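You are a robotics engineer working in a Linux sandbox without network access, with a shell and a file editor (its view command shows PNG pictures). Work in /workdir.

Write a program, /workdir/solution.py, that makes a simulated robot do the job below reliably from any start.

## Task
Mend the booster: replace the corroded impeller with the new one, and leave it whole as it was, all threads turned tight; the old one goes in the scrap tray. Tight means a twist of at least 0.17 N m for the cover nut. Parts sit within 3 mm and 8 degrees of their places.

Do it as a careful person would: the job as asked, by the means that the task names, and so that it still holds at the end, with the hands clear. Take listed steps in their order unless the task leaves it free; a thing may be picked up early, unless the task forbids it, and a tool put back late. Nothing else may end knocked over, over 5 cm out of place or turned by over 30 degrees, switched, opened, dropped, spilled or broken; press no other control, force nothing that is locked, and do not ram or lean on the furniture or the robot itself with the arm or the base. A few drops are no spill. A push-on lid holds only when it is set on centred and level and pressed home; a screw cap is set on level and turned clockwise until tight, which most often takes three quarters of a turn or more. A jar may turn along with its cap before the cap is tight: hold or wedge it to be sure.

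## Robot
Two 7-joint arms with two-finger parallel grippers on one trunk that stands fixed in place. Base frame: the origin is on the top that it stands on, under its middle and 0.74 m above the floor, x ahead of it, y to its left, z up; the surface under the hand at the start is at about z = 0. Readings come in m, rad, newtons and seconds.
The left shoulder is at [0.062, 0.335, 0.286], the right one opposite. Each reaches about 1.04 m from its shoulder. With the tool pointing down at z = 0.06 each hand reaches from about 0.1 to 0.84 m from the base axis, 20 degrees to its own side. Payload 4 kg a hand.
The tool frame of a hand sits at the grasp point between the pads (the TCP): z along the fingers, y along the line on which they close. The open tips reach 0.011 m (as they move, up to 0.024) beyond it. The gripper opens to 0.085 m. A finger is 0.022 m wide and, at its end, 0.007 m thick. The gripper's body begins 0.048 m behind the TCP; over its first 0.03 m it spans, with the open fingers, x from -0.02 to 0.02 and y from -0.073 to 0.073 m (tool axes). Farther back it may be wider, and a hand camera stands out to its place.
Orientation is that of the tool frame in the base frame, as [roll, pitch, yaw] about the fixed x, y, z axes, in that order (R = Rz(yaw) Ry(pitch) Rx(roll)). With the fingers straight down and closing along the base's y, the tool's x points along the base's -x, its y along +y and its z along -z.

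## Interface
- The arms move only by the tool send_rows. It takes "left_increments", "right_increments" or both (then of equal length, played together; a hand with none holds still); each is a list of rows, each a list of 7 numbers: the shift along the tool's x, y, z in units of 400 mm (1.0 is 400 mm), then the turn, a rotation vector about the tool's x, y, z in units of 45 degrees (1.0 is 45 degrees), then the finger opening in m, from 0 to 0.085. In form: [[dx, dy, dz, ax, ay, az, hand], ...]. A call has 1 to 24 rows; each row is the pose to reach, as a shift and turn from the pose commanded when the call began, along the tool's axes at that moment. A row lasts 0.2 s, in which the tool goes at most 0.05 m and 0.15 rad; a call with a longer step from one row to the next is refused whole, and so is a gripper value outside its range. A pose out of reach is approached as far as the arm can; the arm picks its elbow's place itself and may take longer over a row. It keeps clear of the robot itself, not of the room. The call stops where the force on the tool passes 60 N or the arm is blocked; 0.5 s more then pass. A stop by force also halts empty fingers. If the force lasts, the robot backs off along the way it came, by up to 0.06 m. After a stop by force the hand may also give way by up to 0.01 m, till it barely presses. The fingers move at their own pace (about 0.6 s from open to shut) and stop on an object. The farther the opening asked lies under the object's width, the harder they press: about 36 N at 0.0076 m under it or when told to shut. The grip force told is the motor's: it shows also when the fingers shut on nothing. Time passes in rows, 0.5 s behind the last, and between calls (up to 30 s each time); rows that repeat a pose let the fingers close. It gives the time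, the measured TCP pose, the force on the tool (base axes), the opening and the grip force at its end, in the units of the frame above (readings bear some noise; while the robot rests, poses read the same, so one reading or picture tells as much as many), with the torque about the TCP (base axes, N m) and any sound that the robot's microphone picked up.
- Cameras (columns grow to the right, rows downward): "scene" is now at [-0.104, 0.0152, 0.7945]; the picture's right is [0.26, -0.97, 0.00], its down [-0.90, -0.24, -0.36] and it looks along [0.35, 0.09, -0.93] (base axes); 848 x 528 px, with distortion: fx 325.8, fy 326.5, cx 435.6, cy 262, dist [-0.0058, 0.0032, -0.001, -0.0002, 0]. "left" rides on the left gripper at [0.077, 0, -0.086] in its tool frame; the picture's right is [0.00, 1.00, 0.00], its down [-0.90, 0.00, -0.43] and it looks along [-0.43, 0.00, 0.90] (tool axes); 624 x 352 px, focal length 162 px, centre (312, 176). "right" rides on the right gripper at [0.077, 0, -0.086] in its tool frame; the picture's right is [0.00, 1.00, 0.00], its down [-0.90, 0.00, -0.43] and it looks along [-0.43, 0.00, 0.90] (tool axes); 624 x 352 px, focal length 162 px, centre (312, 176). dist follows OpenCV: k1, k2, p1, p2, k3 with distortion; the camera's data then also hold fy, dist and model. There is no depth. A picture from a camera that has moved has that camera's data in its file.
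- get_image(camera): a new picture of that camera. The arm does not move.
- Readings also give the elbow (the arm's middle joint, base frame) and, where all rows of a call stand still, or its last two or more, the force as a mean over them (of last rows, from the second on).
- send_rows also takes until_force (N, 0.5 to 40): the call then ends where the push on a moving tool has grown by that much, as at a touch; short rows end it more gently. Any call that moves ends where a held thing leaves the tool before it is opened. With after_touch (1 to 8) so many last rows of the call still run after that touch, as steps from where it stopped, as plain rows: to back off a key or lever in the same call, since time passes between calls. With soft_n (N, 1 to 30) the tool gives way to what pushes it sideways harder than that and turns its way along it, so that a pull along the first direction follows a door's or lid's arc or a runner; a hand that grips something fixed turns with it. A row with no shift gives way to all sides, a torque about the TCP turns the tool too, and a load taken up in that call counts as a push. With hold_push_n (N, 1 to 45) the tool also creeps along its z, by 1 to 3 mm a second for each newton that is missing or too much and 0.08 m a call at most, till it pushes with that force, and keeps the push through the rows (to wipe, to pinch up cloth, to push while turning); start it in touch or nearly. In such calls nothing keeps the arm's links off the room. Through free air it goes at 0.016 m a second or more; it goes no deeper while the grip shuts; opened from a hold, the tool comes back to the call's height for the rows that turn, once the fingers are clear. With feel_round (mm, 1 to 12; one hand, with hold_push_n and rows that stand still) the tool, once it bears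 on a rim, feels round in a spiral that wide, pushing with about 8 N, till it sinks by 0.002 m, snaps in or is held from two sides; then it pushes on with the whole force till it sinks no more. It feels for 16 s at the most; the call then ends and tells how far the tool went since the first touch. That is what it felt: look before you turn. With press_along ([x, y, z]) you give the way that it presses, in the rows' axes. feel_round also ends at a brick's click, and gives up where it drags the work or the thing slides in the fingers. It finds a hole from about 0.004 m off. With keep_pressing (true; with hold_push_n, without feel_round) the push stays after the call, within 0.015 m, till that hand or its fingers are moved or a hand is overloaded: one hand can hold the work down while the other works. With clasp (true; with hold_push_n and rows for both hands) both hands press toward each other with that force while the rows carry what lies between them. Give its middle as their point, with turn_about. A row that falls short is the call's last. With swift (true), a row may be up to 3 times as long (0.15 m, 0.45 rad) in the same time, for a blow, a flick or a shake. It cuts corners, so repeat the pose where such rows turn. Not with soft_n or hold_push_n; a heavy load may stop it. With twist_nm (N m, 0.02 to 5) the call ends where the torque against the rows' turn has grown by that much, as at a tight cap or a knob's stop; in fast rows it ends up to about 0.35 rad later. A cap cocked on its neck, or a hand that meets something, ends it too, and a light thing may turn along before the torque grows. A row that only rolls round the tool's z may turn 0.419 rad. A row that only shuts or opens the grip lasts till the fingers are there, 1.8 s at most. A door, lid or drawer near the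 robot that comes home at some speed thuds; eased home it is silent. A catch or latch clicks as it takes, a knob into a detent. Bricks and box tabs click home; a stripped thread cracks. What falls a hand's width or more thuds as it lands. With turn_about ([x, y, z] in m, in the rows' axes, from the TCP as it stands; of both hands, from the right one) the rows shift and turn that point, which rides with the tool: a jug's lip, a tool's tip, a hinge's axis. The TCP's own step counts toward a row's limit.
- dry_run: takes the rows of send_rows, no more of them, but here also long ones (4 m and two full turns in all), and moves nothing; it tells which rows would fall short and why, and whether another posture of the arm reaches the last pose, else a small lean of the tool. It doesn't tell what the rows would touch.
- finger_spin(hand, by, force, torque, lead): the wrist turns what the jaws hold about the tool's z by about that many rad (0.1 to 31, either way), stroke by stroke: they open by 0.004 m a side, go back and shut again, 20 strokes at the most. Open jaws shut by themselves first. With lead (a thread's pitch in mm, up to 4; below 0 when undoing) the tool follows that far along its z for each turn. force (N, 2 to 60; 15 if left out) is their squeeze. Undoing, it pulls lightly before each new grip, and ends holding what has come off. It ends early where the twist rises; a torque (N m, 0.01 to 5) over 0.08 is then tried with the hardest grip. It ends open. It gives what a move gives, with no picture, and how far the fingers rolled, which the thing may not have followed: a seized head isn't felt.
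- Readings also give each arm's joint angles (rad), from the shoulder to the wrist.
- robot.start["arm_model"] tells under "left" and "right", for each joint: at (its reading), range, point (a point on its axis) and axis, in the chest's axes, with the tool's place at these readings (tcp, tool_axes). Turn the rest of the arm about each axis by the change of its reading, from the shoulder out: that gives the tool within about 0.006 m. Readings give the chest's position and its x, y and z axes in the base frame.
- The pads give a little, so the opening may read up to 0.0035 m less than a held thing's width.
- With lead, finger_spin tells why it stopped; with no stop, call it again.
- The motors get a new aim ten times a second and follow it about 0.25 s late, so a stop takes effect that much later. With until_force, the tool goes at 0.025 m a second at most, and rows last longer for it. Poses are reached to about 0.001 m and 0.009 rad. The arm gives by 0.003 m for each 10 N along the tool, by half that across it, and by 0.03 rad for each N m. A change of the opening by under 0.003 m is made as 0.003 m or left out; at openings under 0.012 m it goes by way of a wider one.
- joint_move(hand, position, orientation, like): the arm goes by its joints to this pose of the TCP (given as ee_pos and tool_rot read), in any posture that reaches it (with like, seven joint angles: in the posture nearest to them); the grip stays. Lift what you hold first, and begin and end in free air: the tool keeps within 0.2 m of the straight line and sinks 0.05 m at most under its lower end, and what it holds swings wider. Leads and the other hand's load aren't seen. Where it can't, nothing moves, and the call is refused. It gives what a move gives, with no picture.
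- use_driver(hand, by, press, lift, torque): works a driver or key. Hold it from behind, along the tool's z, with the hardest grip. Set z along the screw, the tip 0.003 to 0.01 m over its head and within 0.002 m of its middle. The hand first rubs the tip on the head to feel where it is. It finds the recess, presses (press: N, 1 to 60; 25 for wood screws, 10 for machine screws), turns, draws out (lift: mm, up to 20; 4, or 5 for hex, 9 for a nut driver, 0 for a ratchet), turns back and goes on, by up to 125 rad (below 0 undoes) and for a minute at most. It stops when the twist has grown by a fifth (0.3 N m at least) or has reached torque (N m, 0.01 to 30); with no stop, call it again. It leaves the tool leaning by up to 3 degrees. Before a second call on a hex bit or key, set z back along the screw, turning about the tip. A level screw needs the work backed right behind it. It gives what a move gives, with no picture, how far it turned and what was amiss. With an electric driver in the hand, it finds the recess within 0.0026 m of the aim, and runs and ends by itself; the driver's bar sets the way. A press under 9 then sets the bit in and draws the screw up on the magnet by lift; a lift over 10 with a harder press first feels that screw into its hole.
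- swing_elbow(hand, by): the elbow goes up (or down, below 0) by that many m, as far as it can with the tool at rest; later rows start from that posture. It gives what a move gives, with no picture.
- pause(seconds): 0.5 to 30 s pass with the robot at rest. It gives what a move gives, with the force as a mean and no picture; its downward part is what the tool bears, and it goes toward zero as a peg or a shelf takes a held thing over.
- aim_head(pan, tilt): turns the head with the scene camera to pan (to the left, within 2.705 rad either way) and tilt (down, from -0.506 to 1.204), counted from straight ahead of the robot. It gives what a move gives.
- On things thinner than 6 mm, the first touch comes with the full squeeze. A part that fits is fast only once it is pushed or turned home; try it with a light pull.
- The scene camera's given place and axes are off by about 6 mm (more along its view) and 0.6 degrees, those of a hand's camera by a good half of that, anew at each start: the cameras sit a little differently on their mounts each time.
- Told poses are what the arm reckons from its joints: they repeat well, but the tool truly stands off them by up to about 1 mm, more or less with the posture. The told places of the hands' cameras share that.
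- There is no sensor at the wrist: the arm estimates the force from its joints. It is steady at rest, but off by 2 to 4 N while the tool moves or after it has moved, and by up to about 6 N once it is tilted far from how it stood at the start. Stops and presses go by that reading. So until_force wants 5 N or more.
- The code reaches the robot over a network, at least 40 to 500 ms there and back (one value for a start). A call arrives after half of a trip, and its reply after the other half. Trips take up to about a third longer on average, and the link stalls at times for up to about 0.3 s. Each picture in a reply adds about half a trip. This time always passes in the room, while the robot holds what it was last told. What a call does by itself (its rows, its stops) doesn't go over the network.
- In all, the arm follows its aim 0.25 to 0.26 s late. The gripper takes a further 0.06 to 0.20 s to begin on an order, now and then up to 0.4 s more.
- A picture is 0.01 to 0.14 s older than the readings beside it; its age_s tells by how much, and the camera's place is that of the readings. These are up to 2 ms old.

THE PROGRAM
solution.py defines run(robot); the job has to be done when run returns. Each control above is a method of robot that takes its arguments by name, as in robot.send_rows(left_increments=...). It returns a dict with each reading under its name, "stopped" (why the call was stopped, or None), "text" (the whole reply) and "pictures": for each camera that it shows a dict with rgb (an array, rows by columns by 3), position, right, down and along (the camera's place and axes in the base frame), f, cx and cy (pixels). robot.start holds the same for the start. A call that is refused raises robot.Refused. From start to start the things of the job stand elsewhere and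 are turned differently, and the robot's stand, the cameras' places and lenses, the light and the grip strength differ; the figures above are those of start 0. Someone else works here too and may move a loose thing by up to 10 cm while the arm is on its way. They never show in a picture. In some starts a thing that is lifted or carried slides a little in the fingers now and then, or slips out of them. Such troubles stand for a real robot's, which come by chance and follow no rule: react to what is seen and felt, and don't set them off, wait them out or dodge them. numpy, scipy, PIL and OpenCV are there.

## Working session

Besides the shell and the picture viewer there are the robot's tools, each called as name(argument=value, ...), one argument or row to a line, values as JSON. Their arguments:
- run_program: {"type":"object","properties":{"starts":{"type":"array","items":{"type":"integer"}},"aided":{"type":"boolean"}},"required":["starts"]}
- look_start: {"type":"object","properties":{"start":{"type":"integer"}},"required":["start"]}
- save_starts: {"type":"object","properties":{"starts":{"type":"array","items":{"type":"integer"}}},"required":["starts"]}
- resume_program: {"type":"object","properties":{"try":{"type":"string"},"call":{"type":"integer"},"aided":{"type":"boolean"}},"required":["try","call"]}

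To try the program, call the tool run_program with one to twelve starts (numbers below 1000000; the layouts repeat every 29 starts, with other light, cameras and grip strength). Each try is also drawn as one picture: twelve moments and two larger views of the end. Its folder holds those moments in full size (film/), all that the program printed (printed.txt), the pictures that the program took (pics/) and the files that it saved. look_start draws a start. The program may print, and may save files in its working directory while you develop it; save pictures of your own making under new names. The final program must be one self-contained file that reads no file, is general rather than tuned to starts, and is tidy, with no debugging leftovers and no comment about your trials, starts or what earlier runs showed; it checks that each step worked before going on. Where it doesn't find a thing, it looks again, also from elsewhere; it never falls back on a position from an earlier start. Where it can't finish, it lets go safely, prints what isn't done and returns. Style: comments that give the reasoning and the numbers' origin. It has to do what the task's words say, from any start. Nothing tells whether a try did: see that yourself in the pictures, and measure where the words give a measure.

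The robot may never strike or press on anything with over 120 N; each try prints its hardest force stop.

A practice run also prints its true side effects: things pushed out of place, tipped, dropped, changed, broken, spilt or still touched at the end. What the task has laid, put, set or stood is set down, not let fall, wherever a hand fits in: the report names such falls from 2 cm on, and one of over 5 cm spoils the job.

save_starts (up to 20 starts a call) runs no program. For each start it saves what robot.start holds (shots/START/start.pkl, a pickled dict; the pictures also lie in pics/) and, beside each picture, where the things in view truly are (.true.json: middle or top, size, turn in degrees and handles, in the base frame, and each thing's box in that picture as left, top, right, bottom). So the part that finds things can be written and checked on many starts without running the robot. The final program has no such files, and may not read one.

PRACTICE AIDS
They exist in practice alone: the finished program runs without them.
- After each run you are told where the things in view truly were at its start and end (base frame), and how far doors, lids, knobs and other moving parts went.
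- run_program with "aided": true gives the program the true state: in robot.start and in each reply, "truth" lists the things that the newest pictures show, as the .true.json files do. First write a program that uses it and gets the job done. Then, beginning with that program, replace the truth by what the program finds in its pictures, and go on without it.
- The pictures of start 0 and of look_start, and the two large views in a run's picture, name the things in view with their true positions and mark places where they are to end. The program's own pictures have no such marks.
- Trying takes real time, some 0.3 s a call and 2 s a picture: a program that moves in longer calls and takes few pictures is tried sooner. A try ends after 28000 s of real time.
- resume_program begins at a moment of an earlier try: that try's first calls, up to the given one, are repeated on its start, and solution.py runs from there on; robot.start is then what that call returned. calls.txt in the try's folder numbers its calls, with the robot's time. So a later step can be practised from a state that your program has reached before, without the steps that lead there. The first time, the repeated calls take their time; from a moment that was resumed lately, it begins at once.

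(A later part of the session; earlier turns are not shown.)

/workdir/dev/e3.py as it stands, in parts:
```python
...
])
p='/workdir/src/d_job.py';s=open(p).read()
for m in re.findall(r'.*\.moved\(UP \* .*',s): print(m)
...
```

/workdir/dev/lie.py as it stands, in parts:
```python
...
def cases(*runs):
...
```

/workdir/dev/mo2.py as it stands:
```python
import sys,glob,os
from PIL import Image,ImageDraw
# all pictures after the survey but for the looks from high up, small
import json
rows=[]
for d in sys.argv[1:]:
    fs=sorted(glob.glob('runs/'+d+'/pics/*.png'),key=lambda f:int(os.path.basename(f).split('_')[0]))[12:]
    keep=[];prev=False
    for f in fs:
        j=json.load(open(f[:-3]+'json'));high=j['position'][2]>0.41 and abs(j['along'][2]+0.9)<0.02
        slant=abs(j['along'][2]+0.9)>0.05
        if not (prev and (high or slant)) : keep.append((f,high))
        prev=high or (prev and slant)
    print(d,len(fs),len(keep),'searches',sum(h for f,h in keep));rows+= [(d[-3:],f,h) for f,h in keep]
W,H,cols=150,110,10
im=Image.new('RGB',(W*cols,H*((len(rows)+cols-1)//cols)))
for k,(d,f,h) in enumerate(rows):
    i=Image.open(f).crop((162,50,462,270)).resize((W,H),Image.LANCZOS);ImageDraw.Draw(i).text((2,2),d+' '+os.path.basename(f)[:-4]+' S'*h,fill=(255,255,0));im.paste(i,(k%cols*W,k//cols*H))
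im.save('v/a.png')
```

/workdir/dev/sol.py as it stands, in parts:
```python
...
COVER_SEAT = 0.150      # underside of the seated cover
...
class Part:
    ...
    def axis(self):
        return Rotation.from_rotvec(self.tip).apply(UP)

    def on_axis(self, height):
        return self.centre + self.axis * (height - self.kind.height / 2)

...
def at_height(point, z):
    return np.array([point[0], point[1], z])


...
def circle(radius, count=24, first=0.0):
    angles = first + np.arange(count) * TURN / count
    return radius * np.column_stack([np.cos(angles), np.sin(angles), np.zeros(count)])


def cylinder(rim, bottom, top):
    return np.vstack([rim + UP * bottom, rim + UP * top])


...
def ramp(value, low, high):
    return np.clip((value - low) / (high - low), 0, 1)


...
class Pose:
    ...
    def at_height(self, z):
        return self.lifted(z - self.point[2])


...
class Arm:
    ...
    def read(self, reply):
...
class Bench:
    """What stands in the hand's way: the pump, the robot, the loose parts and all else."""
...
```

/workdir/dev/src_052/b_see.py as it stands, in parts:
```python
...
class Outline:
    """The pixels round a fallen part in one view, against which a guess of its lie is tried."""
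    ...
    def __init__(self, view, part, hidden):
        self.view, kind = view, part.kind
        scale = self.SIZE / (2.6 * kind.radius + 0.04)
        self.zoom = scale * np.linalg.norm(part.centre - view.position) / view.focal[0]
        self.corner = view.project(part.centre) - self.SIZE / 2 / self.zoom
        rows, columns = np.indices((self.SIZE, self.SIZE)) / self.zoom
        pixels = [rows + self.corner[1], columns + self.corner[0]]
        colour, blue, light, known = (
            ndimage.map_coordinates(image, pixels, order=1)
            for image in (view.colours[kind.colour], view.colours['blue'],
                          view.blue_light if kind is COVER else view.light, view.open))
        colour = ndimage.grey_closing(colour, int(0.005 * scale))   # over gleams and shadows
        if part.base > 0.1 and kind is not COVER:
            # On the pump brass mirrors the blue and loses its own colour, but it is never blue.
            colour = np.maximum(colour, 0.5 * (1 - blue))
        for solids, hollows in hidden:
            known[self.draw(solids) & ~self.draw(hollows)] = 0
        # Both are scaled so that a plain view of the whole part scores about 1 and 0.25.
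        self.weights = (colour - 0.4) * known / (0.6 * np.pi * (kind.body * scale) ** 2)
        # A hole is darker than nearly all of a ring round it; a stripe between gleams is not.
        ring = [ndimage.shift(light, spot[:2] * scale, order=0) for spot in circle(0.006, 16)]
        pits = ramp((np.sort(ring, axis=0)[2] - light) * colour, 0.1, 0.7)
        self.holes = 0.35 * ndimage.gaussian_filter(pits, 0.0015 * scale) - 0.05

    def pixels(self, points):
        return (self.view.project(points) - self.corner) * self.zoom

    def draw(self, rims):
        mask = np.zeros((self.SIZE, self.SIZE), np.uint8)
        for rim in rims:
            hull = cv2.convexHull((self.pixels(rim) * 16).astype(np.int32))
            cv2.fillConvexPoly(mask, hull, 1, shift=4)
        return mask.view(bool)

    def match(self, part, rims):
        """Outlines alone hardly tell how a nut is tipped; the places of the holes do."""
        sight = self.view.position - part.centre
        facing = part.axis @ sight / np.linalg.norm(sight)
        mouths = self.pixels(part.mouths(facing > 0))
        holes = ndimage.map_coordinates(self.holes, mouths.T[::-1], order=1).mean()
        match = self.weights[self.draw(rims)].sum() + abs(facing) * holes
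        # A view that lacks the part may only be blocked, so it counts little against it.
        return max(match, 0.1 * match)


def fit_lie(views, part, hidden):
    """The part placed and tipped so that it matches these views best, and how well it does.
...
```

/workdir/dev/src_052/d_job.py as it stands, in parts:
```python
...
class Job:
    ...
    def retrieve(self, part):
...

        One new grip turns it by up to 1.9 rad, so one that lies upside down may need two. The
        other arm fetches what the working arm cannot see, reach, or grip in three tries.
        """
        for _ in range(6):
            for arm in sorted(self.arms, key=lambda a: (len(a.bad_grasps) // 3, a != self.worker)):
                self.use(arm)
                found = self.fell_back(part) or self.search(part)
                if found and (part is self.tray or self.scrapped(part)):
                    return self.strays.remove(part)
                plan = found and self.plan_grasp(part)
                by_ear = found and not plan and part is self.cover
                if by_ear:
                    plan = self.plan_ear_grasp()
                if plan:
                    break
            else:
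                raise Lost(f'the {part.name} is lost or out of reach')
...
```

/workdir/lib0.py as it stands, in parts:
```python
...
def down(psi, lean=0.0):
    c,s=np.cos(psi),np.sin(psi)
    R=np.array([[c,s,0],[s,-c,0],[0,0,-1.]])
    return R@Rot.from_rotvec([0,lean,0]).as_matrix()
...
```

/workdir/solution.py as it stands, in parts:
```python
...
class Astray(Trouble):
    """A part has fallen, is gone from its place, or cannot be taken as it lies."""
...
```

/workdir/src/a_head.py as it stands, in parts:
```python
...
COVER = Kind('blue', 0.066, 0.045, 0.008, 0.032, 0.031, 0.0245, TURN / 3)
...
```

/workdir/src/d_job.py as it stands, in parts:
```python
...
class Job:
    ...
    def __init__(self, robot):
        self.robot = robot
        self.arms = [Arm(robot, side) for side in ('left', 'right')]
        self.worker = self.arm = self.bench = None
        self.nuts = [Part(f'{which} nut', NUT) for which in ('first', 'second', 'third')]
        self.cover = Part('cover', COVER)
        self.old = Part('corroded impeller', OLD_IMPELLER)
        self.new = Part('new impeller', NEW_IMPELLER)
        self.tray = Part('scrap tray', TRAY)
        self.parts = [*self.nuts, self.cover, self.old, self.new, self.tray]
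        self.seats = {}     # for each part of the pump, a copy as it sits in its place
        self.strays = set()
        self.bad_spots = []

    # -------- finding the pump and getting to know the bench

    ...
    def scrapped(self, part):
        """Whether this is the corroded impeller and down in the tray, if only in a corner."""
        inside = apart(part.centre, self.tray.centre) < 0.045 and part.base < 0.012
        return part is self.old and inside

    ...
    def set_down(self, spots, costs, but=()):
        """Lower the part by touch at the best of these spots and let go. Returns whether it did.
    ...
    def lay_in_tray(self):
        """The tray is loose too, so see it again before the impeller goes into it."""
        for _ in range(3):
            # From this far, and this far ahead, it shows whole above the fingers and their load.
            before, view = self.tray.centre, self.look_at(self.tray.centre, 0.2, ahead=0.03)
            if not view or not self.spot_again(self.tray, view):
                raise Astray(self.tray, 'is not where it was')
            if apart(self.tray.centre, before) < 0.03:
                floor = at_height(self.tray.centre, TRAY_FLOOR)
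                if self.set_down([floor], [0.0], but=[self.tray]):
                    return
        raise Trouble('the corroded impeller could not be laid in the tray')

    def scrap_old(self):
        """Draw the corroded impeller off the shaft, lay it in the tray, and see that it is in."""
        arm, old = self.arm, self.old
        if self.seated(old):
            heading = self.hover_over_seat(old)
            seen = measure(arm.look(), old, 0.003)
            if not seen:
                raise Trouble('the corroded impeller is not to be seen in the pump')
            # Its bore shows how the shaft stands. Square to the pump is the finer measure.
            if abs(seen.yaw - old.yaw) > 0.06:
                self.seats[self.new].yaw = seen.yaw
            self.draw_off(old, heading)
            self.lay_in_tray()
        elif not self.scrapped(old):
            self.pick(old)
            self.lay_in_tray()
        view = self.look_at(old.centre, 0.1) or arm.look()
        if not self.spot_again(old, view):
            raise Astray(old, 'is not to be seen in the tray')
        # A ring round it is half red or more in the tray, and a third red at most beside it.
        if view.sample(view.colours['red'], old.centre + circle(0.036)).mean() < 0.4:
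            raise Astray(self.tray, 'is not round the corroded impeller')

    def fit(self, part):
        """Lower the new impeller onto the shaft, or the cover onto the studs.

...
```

View /workdir/v/a.png

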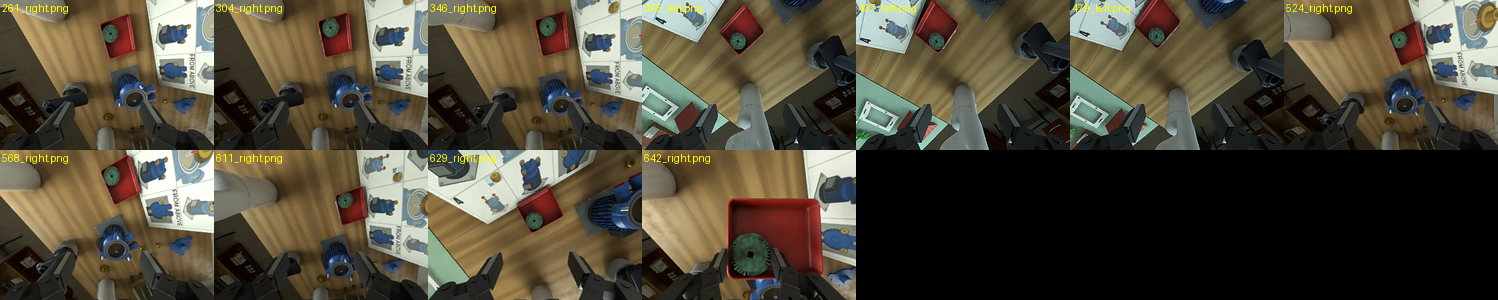

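```bash
cd /workdir && cp dev/src_052/d_job.py dev/src_052/c_arm.py dev/src_052/a_head.py src/ && ./build.sh final && md5sum solution.py dev/final_051.py; cat dev/data.py | head -30; cd dev; python3 - <<'E'
from lie import *
n=0
for run,e,p,o,t,views in cases('0'):
    if p.kind is COVER: print(run,e['n'],p.centre,len(e['calls']),'hidden' in e,t and (t['centre'],t['yaw'],t.get('tilt')))
E
nproc
```

```text
1647 dev/sol.py
fd0a00fd8e07c9752fbe186ce2c1a93b  solution.py
fd0a00fd8e07c9752fbe186ce2c1a93b  dev/final_051.py
import pickle,json,glob,os,numpy as np,cv2
def starts():
    return sorted(int(os.path.basename(d)) for d in glob.glob('/workdir/shots/*'))
def start(s): return pickle.load(open(f'/workdir/shots/{s}/start.pkl','rb'))
def truth(s):
    th={}
    for k in (s,s%29,s%29+29):
        for c in ['scene','left','right']:
            f=f'/workdir/shots/{k}/pics/000_{c}.true.json'
            if os.path.exists(f):
                for t in json.load(open(f))['things']:
                    th[(t['name'],tuple(t.get('centre',t.get('top'))))]=t
    return list(th.values())
def named(T,n): return [t for t in T if t['name']==n]
def pic(run,n):
    f=sorted(glob.glob(f'/workdir/runs/{run}/pics/{n:03d}_*.png'))[0]
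    d=json.load(open(f[:-3]+'json'));d={k:(np.array(v) if isinstance(v,list) else v) for k,v in d.items()}
    d['rgb']=cv2.imread(f)[:,:,::-1].copy();return d
def rundir(run):
    return glob.glob(f'/workdir/runs/{run}')[0]
def picmap(run):
    d=rundir(run)
    calls=[int(l.split()[0]) for l in open(d+'/log.txt') if ' pic ' in l]
    files=[f for f in sorted(glob.glob(d+'/pics/*.png'),key=lambda f:int(os.path.basename(f).split('_')[0])) if not os.path.basename(f).startswith('000')]
    return dict(zip(calls,files))
def cpic(run,call):
    f=picmap(run)[call]
    d=json.load(open(f[:-3]+'json'));d={k:(np.array(v) if isinstance(v,list) else v) for k,v in d.items()}
    d['rgb']=cv2.imread(f)[:,:,::-1].copy();return d
def mount(run):
019_start2 223 [0.438 0.102 0.015] 2 False ([0.457, -0.447, 0.038], 47.0, 45)
019_start2 249 [ 0.327 -0.017  0.173] 4 False ([0.457, -0.447, 0.038], 47.0, 45)
019_start2 275 [0.315 0.015 0.173] 4 False ([0.457, -0.447, 0.038], 47.0, 45)
019_start2 303 [0.323 0.007 0.173] 4 False ([0.457, -0.447, 0.038], 47.0, 45)
019_start2 396 [0.426 0.094 0.015] 3 False ([0.457, -0.447, 0.038], 47.0, 45)
019_start2 451 [0.43  0.09  0.015] 3 False ([0.457, -0.447, 0.038], 47.0, 45)
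019_start2 514 [0.319 0.019 0.173] 4 False ([0.457, -0.447, 0.038], 47.0, 45)
019_start2 563 [0.43  0.11  0.015] 3 False ([0.457, -0.447, 0.038], 47.0, 45)
019_start21 261 [0.267 0.57  0.173] 4 False ([0.245, 0.567, 0.182], -89.0, 0)
019_start3 228 [ 0.286 -0.038  0.173] 4 False ([0.274, -0.037, 0.178], -89.0, 17)
019_start7 229 [ 0.399 -0.13   0.015] 4 False ([0.392, -0.128, 0.031], -133.0, 13)
021_start10 220 [ 0.538 -0.122  0.015] 4 True ([0.552, -0.13, 0.024], 79.0, 14)
021_start10 254 [ 0.55  -0.21   0.015] 4 True ([0.56, -0.206, 0.016], 117.0, 0)
021_start10 435 [ 0.498 -0.17   0.015] 4 True ([0.504, -0.161, 0.016], 142.0, 0)
021_start21 323 [0.255 0.573 0.126] 4 True ([0.24, 0.57, 0.166], -90.0, 0)
021_start21 339 [0.279 0.565 0.165] 4 True ([0.24, 0.57, 0.166], -90.0, 0)
021_start21 356 [0.231 0.565 0.126] 4 True ([0.24, 0.57, 0.166], -90.0, 0)
021_start21 373 [0.259 0.545 0.126] 4 True ([0.24, 0.57, 0.166], -90.0, 0)
021_start21 389 [0.271 0.593 0.165] 4 True ([0.24, 0.57, 0.166], -90.0, 0)
021_start21 405 [0.295 0.585 0.165] 4 True ([0.24, 0.57, 0.166], -90.0, 0)
021_start21 421 [0.287 0.541 0.165] 4 True ([0.24, 0.57, 0.166], -90.0, 0)
021_start21 438 [0.239 0.593 0.126] 4 True ([0.24, 0.57, 0.166], -90.0, 0)
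021_start21 454 [0.307 0.561 0.165] 4 True ([0.24, 0.57, 0.166], -90.0, 0)
021_start21 471 [0.255 0.613 0.165] 4 True ([0.24, 0.57, 0.166], -90.0, 0)
021_start21 508 [0.495 0.385 0.015] 4 True ([0.484, 0.392, 0.016], -120.0, 0)
021_start21 675 [0.531 0.389 0.015] 4 True ([0.522, 0.382, 0.016], -43.0, 0)
021_start21 711 [0.495 0.349 0.015] 4 True ([0.49, 0.339, 0.016], -7.0, 0)
021_start21 754 [0.535 0.349 0.015] 4 True ([0.541, 0.347, 0.016], 73.0, 0)
021_start21 790 [0.515 0.305 0.015] 4 True ([0.521, 0.312, 0.016], 107.0, 0)
021_start21 833 [0.575 0.385 0.015] 4 True ([0.567, 0.399, 0.016], -164.0, 0)
021_start3 393 [ 0.245 -0.03   0.126] 4 True ([0.24, -0.03, 0.166], -90.0, 0)
021_start3 410 [ 0.273 -0.03   0.165] 4 True ([0.24, -0.03, 0.166], -90.0, 0)
021_start3 427 [ 0.253 -0.054  0.126] 4 True ([0.24, -0.03, 0.166], -90.0, 0)
021_start3 443 [ 0.253 -0.006  0.165] 4 True ([0.24, -0.03, 0.166], -90.0, 0)
021_start3 459 [ 0.281 -0.006  0.165] 4 True ([0.24, -0.03, 0.166], -90.0, 0)
021_start3 475 [ 0.225 -0.014  0.165] 4 True ([0.24, -0.03, 0.166], -90.0, 0)
021_start3 491 [ 0.297 -0.038  0.165] 4 True ([0.24, -0.03, 0.166], -90.0, 0)
021_start3 508 [ 0.225 -0.046  0.126] 4 True ([0.24, -0.03, 0.166], -90.0, 0)
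021_start3 526 [ 0.437 -0.006  0.015] 4 True ([0.24, -0.03, 0.166], -90.0, 0)
021_start3 542 [0.233 0.01  0.165] 4 True ([0.24, -0.03, 0.166], -90.0, 0)
021_start3 559 [0.265 0.018 0.165] 4 True ([0.24, -0.03, 0.166], -90.0, 0)
021_start3 595 [ 0.513 -0.274  0.015] 4 True ([0.506, -0.265, 0.016], -134.0, 0)
021_start7 318 [ 0.279 -0.118  0.015] 3 True ([0.284, -0.138, 0.023], 23.0, 4)
021_start7 584 [ 0.279 -0.11   0.015] 3 True ([0.284, -0.133, 0.02], 24.0, 7)
021_start7 618 [ 0.455 -0.23   0.015] 4 True ([0.46, -0.236, 0.016], 54.0, 0)
021_start7 653 [ 0.391 -0.246  0.015] 4 True ([0.397, -0.256, 0.016], 47.0, 0)
024_start65 306 [ 0.47  -0.23   0.015] 4 True ([0.461, -0.225, 0.016], -118.0, 0)
024_start65 351 [ 0.466 -0.234  0.015] 4 True ([0.456, -0.225, 0.016], -118.0, 0)
024_start65 395 [ 0.59  -0.05   0.015] 4 True ([0.58, -0.049, 0.016], -100.0, 0)
024_start65 439 [ 0.546 -0.018  0.015] 4 True ([0.535, -0.011, 0.016], -108.0, 0)
024_start68 282 [ 0.534 -0.209  0.015] 4 True ([0.521, -0.207, 0.016], -113.0, 0)
025_start70 248 [ 0.518 -0.175  0.015] 4 True ([0.507, -0.169, 0.016], -119.0, 0)
026_start83 289 [ 0.573 -0.07   0.015] 4 True ([0.561, -0.071, 0.016], -101.0, 0)
026_start84 211 [ 0.246 -0.034  0.126] 4 True ([0.239, -0.03, 0.166], -90.0, 0)
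026_start84 233 [ 0.274 -0.03   0.165] 4 True ([0.239, -0.03, 0.166], -90.0, 0)
026_start84 255 [ 0.254 -0.01   0.126] 4 True ([0.239, -0.03, 0.166], -90.0, 0)
026_start84 276 [ 0.262 -0.054  0.126] 4 True ([0.239, -0.03, 0.166], -90.0, 0)
026_start84 297 [ 0.282 -0.006  0.165] 4 True ([0.239, -0.03, 0.166], -90.0, 0)
026_start84 318 [ 0.226 -0.01   0.165] 4 True ([0.239, -0.03, 0.166], -90.0, 0)
026_start84 339 [0.262 0.014 0.165] 4 True ([0.239, -0.03, 0.166], -90.0, 0)
026_start84 360 [ 0.298 -0.038  0.165] 4 True ([0.239, -0.03, 0.166], -90.0, 0)
026_start84 382 [ 0.234 -0.058  0.126] 4 True ([0.239, -0.03, 0.166], -90.0, 0)
026_start84 403 [0.234 0.014 0.165] 4 True ([0.239, -0.03, 0.166], -90.0, 0)
026_start84 422 [0.466 0.066 0.015] 3 True ([0.239, -0.03, 0.166], -90.0, 0)
026_start84 469 [ 0.498 -0.254  0.015] 4 True ([0.492, -0.248, 0.016], -131.0, 0)
027_start87 379 [ 0.195 -0.08   0.126] 4 True ([0.19, -0.08, 0.166], -90.0, 0)
027_start87 401 [ 0.223 -0.08   0.165] 4 True ([0.19, -0.08, 0.166], -90.0, 0)
027_start87 423 [ 0.203 -0.104  0.126] 4 True ([0.19, -0.08, 0.166], -90.0, 0)
027_start87 444 [ 0.207 -0.056  0.165] 4 True ([0.19, -0.08, 0.166], -90.0, 0)
027_start87 465 [ 0.235 -0.056  0.165] 4 True ([0.19, -0.08, 0.166], -90.0, 0)
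027_start87 486 [ 0.247 -0.088  0.165] 4 True ([0.19, -0.08, 0.166], -90.0, 0)
027_start87 508 [ 0.215 -0.032  0.165] 4 True ([0.19, -0.08, 0.166], -90.0, 0)
027_start87 532 [ 0.171 -0.088  0.126] 4 True ([0.19, -0.08, 0.166], -90.0, 0)
027_start87 575 [ 0.511 -0.288  0.015] 4 True ([0.515, -0.28, 0.016], 141.0, 0)
027_start88 216 [ 0.246 -0.084  0.126] 4 True ([0.239, -0.08, 0.166], -90.0, 0)
027_start88 238 [ 0.274 -0.08   0.165] 4 True ([0.239, -0.08, 0.166], -90.0, 0)
027_start88 260 [ 0.254 -0.06   0.126] 4 True ([0.239, -0.08, 0.166], -90.0, 0)
027_start88 281 [ 0.262 -0.104  0.126] 4 True ([0.239, -0.08, 0.166], -90.0, 0)
027_start88 302 [ 0.282 -0.056  0.165] 4 True ([0.239, -0.08, 0.166], -90.0, 0)
027_start88 323 [ 0.226 -0.06   0.165] 4 True ([0.239, -0.08, 0.166], -90.0, 0)
027_start88 344 [ 0.298 -0.092  0.165] 4 True ([0.239, -0.08, 0.166], -90.0, 0)
027_start88 366 [ 0.262 -0.036  0.165] 4 True ([0.239, -0.08, 0.166], -90.0, 0)
027_start88 387 [ 0.234 -0.036  0.165] 4 True ([0.239, -0.08, 0.166], -90.0, 0)
027_start88 410 [ 0.222 -0.092  0.126] 4 True ([0.239, -0.08, 0.166], -90.0, 0)
027_start88 453 [ 0.542 -0.256  0.015] 4 True ([0.534, -0.263, 0.016], -51.0, 0)
027_start89 215 [ 0.246 -0.03   0.126] 4 True ([0.239, -0.029, 0.166], -90.0, 0)
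027_start89 237 [ 0.274 -0.03   0.165] 4 True ([0.239, -0.029, 0.166], -90.0, 0)
027_start89 259 [ 0.254 -0.054  0.126] 4 True ([0.239, -0.029, 0.166], -90.0, 0)
027_start89 280 [ 0.258 -0.006  0.165] 4 True ([0.239, -0.029, 0.166], -90.0, 0)
027_start89 301 [ 0.23  -0.01   0.165] 4 True ([0.239, -0.029, 0.166], -90.0, 0)
027_start89 322 [ 0.286 -0.006  0.165] 4 True ([0.239, -0.029, 0.166], -90.0, 0)
027_start89 343 [ 0.298 -0.042  0.165] 4 True ([0.239, -0.029, 0.166], -90.0, 0)
027_start89 365 [ 0.222 -0.038  0.126] 4 True ([0.239, -0.029, 0.166], -90.0, 0)
027_start89 387 [0.266 0.018 0.165] 4 True ([0.239, -0.029, 0.166], -90.0, 0)
027_start89 408 [0.238 0.014 0.165] 4 True ([0.239, -0.029, 0.166], -90.0, 0)
027_start89 427 [0.442 0.066 0.015] 3 True ([0.239, -0.029, 0.166], -90.0, 0)
027_start89 469 [ 0.574 -0.162  0.015] 4 True ([0.564, -0.159, 0.016], -119.0, 0)
027_start90 551 [ 0.246 -0.03   0.126] 4 True ([0.239, -0.03, 0.166], -90.0, 0)
027_start90 573 [ 0.274 -0.034  0.165] 4 True ([0.239, -0.03, 0.166], -90.0, 0)
027_start90 595 [ 0.254 -0.054  0.126] 4 True ([0.239, -0.03, 0.166], -90.0, 0)
027_start90 616 [ 0.254 -0.006  0.165] 4 True ([0.239, -0.03, 0.166], -90.0, 0)
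027_start90 637 [ 0.282 -0.01   0.165] 4 True ([0.239, -0.03, 0.166], -90.0, 0)
027_start90 658 [ 0.226 -0.014  0.165] 4 True ([0.239, -0.03, 0.166], -90.0, 0)
027_start90 679 [ 0.226 -0.046  0.126] 4 True ([0.239, -0.03, 0.166], -90.0, 0)
027_start90 700 [ 0.298 -0.042  0.165] 4 True ([0.239, -0.03, 0.166], -90.0, 0)
027_start90 722 [0.27  0.014 0.165] 4 True ([0.239, -0.03, 0.166], -90.0, 0)
027_start90 743 [0.234 0.014 0.165] 4 True ([0.239, -0.03, 0.166], -90.0, 0)
027_start90 765 [ 0.438 -0.014  0.015] 4 True ([0.239, -0.03, 0.166], -90.0, 0)
027_start90 811 [ 0.57  -0.222  0.015] 4 True ([0.568, -0.212, 0.016], 173.0, 0)
028_start90 380 [ 0.57  -0.21   0.015] 4 True ([0.565, -0.201, 0.016], -157.0, 0)
028_start91 629 [ 0.559 -0.246  0.015] 4 True ([0.546, -0.237, 0.016], -123.0, 0)
028_start92 307 [ 0.411 -0.444  0.015] 4 True ([0.405, -0.43, 0.016], -147.0, 0)
028_start93 290 [ 0.484 -0.424  0.015] 4 True ([0.475, -0.412, 0.016], -148.0, 0)
029_start94 360 [ 0.57  -0.05   0.015] 4 True ([0.56, -0.048, 0.016], -101.0, 0)
029_start95 422 [ 0.491 -0.294  0.015] 4 True ([0.481, -0.284, 0.016], -124.0, 0)
029_start96 354 [ 0.55  -0.21   0.015] 4 True ([0.54, -0.204, 0.016], -116.0, 0)
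029_start97 521 [ 0.53  -0.274  0.015] 4 True ([0.521, -0.265, 0.016], -121.0, 0)
029_start97 572 [ 0.61  -0.09   0.015] 4 True ([0.601, -0.092, 0.016], -67.0, 0)
029_start98 662 [ 0.59  -0.09   0.015] 4 True ([0.58, -0.094, 0.016], -65.0, 0)
029_start98 711 [ 0.478 -0.138  0.015] 4 True ([0.48, -0.124, 0.026], 155.0, 16)
029_start98 757 [ 0.51  -0.334  0.015] 4 True ([0.514, -0.32, 0.016], 162.0, 0)
029_start99 231 [ 0.57  -0.11   0.015] 4 True ([0.561, -0.112, 0.016], -67.0, 0)
029_start99 458 [ 0.57  -0.15   0.015] 4 True ([0.559, -0.153, 0.016], -70.0, 0)
029_start99 543 [ 0.51  -0.25   0.015] 4 True ([0.503, -0.257, 0.016], -45.0, 0)
029_start99 594 [ 0.554 -0.21   0.015] 4 True ([0.541, -0.206, 0.016], -112.0, 0)
031_start118 513 [ 0.51  -0.27   0.015] 4 True ([0.502, -0.266, 0.016], -123.0, 0)
034_start118 427 [ 0.51  -0.27   0.015] 4 True ([0.501, -0.265, 0.016], -122.0, 0)
044_start207 31 [ 0.326 -0.135  0.015] 4 True ([0.321, -0.124, 0.016], 40.0, 180)
044_start207 75 [ 0.474 -0.259  0.015] 4 True ([0.484, -0.254, 0.016], 85.0, 0)
054_start231 30 [ 0.258 -0.138  0.165] 4 True ([0.246, -0.136, 0.182], -88.0, 0)
054_start231 51 [ 0.234 -0.146  0.126] 4 True ([0.246, -0.136, 0.182], -88.0, 0)
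054_start231 95 [ 0.562 -0.27   0.015] 4 True ([0.557, -0.268, 0.016], 70.0, 180)
054_start231 139 [ 0.566 -0.282  0.015] 4 True ([0.569, -0.29, 0.016], 29.0, 0)
2
```

```bash
cd /workdir && python3 - <<'E'
def sub(f,a,b):
    s=open(f).read();assert s.count(a)==1,(f,a,s.count(a));open(f,'w').write(s.replace(a,b))
sub('src/b_see.py',"""        # A hole is darker than nearly all of a ring round it; a stripe between gleams is not.
        ring = [ndimage.shift(light, spot[:2] * scale, order=0) for spot in circle(0.006, 16)]
        pits = ramp((np.sort(ring, axis=0)[2] - light) * colour, 0.1, 0.7)
        self.holes = 0.35 * ndimage.gaussian_filter(pits, 0.0015 * scale) - 0.05
""","""
        def pits(radius, weight):
            # A hole is darker than nearly all of a ring round it; a stripe between gleams is not.
            ring = [ndimage.shift(light, spot[:2] * scale, order=0) for spot in circle(radius, 16)]
            depth = ramp((np.sort(ring, axis=0)[2] - light) * weight, 0.1, 0.7)
            return ndimage.gaussian_filter(depth, 0.0015 * scale)

        self.holes = 0.35 * pits(0.006, colour) - 0.05
        # The cover's two faces differ little but for a dark socket, 22 mm wide, under the knob.
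        self.socket = 0.4 * pits(0.018, 1.0) - 0.3
""")
sub('src/b_see.py',"""        match = self.weights[self.draw(rims)].sum() + abs(facing) * holes
""","""        if part.kind is COVER and facing < 0:
            middle = self.pixels(part.on_axis(0)[None])
            holes += ndimage.map_coordinates(self.socket, middle.T[::-1], order=1)[0]
        match = self.weights[self.draw(rims)].sum() + abs(facing) * holes
""")
E
./build.sh final; cd dev; cat > t35.py <<'E'
from lie import *
from multiprocessing import Pool
want={('054_start231',30),('054_start231',51),('054_start231',95),('054_start231',139),('044_start207',31),('044_start207',75),('029_start98',711),('021_start10',220),('021_start7',318),('021_start7',584),('019_start21',261),('019_start3',228),('019_start7',229),('021_start21',339)}
C=[c for c in cases('054','044','029_start98','021','019') if (c[0],c[1]['n']) in want]
def pumphide(axis):
    b=Bench(axis,0.0,[],[])
    return [([cylinder(at_height(c,0)+circle(r),0,t) for c,r,t in b.pump],[at_height(axis,COVER_SEAT)+circle(0.036)])]
def one(k):
    run,e,p,o,t,views=C[k];V=views();hid=e.get('hidden') or pumphide(e['axis'])
    f,m=fit_lie(V,p,hid)
    O=[Outline(v,p,hid) for v in V]
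    so=[round(float(ndimage.map_coordinates(x.socket,x.pixels(f.on_axis(0 if f.axis[2]<0 else 0.008)[None]).T[::-1],order=1)[0]),2) for x in O]
    return '%s %d fit %s tilt %.0f base %.4f m %.2f sock %s | true %s'%(run,e['n'],f.centre,np.degrees(np.arccos(f.axis[2])),f.base,m,so,(t['centre'],t.get('tilt')))
with Pool(2) as P:
    for r in P.imap(one,range(len(C))): print(r,flush=True)
E
time OMP_NUM_THREADS=1 python3 t35.py
```

```text
1656 dev/sol.py
054_start231 30 fit [ 0.257 -0.136  0.181] tilt 0 base 0.1650 m 0.52 sock [-0.3, -0.3, -0.3, -0.3] | true ([0.246, -0.136, 0.182], 0)
054_start231 51 fit [ 0.257 -0.136  0.181] tilt 1 base 0.1650 m 0.72 sock [-0.3, -0.3, -0.3, -0.3] | true ([0.246, -0.136, 0.182], 0)
054_start231 95 fit [ 0.567 -0.272  0.016] tilt 180 base 0.0000 m 1.25 sock [0.1, 0.1, 0.1, 0.1] | true ([0.557, -0.268, 0.016], 180)
054_start231 139 fit [ 0.564 -0.281  0.016] tilt 0 base 0.0000 m 1.05 sock [-0.3, -0.3, -0.3, -0.3] | true ([0.569, -0.29, 0.016], 0)
044_start207 31 fit [ 0.328 -0.133  0.016] tilt 180 base 0.0000 m 0.87 sock [0.1, 0.1, 0.1, 0.1] | true ([0.321, -0.124, 0.016], 180)
044_start207 75 fit [ 0.473 -0.254  0.016] tilt 0 base 0.0000 m 0.90 sock [-0.3, -0.29, -0.3, -0.3] | true ([0.484, -0.254, 0.016], 0)
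029_start98 711 fit [ 0.475 -0.133  0.028] tilt 16 base 0.0000 m 0.82 sock [-0.3, -0.3, -0.19, -0.17] | true ([0.48, -0.124, 0.026], 16)
021_start10 220 fit [ 0.542 -0.127  0.026] tilt 14 base 0.0000 m 1.02 sock [-0.3, -0.3, -0.3, -0.3] | true ([0.552, -0.13, 0.024], 14)
021_start21 339 fit [0.251 0.571 0.155] tilt 8 base 0.1331 m 0.39 sock [-0.3, -0.29, -0.29, -0.29] | true ([0.24, 0.57, 0.166], 0)
021_start7 318 fit [ 0.28  -0.127  0.021] tilt 6 base 0.0000 m 0.95 sock [-0.3, -0.3, -0.3] | true ([0.284, -0.138, 0.023], 4)
021_start7 584 fit [ 0.28  -0.122  0.02 ] tilt 6 base 0.0000 m 1.00 sock [-0.3, -0.3, -0.3] | true ([0.284, -0.133, 0.02], 7)
019_start21 261 fit [0.255 0.566 0.18 ] tilt 1 base 0.1644 m 0.66 sock [-0.3, -0.3, -0.3, -0.3] | true ([0.245, 0.567, 0.182], 0)
019_start3 228 fit [ 0.283 -0.037  0.175] tilt 17 base 0.1435 m 0.56 sock [-0.3, -0.3, -0.3, -0.3] | true ([0.274, -0.037, 0.178], 17)
019_start7 229 fit [ 0.4   -0.135  0.029] tilt 13 base 0.0000 m 1.20 sock [-0.3, -0.3, -0.3, -0.3] | true ([0.392, -0.128, 0.031], 13)
real	2m18.802s
user	4m25.732s
sys	0m0.357s
```

```bash
cd /workdir && python3 - <<'E'
def sub(f,a,b):
    s=open(f).read();assert s.count(a)==1,(f,a,s.count(a));open(f,'w').write(s.replace(a,b))
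sub('src/d_job.py',"""        self.bad_spots = []
""","""        self.bad_spots = []
        self.laid = False   # whether the corroded impeller has been set down in the tray
""")
sub('src/d_job.py',"""                if found and (part is self.tray or self.scrapped(part)):
""","""                # Scrap that has fallen into the tray stays: a grip in a corner drags the tray.
                if found and (part is self.tray or self.scrapped(part)):
""")
sub('src/d_job.py',"""                if self.set_down([floor], [0.0], but=[self.tray]):
                    return
""","""                self.laid = self.set_down([floor], [0.0], but=[self.tray])
                if self.laid:
                    return
""")
sub('src/d_job.py',"""            raise Astray(self.tray, 'is not round the corroded impeller')
""","""            raise Astray(self.tray, 'is not round the corroded impeller')
        if not self.laid:
            print('The corroded impeller fell into the tray instead of being set down.')
""")
E
./build.sh final; python3 dev/lint.py 2>&1 | tail -8; awk 'length>100' solution.py | wc -l; diff dev/final_051.py solution.py; python3 dev/mo2.py 052_start224 052_start229 052_start232 052_start233 052_start235 052_start228 052_start226 052_start230 052_start234 >/dev/null; for s in 224 226 228 229 230 232 233 234 235; do python3 dev/mo2.py 052_start$s; done; python3 dev/mo2.py 052_start225 052_start227
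```

```text
1661 dev/sol.py
unused nuts in spot_pump
unused reach in calibrate
unused points in misfits
unused pitch in roll
unused but in known
unused bearing in blue_toward
unused part in search_cells
attrs not defined: ['Refused', 'T', 'add', 'aim_head', 'any', 'append', 'apply', 'as_euler', 'as_matrix', 'as_rotvec', 'astype', 'clear', 'dry_run', 'fun', 'get', 'get_image', 'interp1d', 'join', 'joint_move', 'max', 'mean', 'min', 'pause', 'ravel', 'remove', 'reshape', 'send_rows', 'shape', 'sort', 'start', 'sum', 'tolist', 'values', 'x']
0
421,424c421,430
<         # A hole is darker than nearly all of a ring round it; a stripe between gleams is not.
<         ring = [ndimage.shift(light, spot[:2] * scale, order=0) for spot in circle(0.006, 16)]
<         pits = ramp((np.sort(ring, axis=0)[2] - light) * colour, 0.1, 0.7)
<         self.holes = 0.35 * ndimage.gaussian_filter(pits, 0.0015 * scale) - 0.05
---
> 
>         def pits(radius, weight):
>             # A hole is darker than nearly all of a ring round it; a stripe between gleams is not.
>             ring = [ndimage.shift(light, spot[:2] * scale, order=0) for spot in circle(radius, 16)]
>             depth = ramp((np.sort(ring, axis=0)[2] - light) * weight, 0.1, 0.7)
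>             return ndimage.gaussian_filter(depth, 0.0015 * scale)
> 
>         self.holes = 0.35 * pits(0.006, colour) - 0.05
>         # The cover's two faces differ little but for a dark socket, 22 mm wide, under the knob.
>         self.socket = 0.4 * pits(0.018, 1.0) - 0.3
441a448,450
>         if part.kind is COVER and facing < 0:
>             middle = self.pixels(part.on_axis(0)[None])
>             holes += ndimage.map_coordinates(self.socket, middle.T[::-1], order=1)[0]
884a894
>         self.laid = False   # whether the corroded impeller has been set down in the tray
1224a1235
>                 # Scrap that has fallen into the tray stays: a grip in a corner drags the tray.
1532c1543,1544
<                 if self.set_down([floor], [0.0], but=[self.tray]):
---
>                 self.laid = self.set_down([floor], [0.0], but=[self.tray])
>                 if self.laid:
1557a1570,1571
>         if not self.laid:
>             print('The corroded impeller fell into the tray instead of being set down.')
052_start224 49 32 searches 4
052_start226 19 19 searches 1
052_start228 20 20 searches 1
052_start229 29 23 searches 2
052_start230 20 20 searches 1
052_start232 39 19 searches 1
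052_start233 44 23 searches 2
052_start234 19 19 searches 1
052_start235 28 21 searches 2
052_start225 79 48 searches 7
052_start227 124 49 searches 7
```

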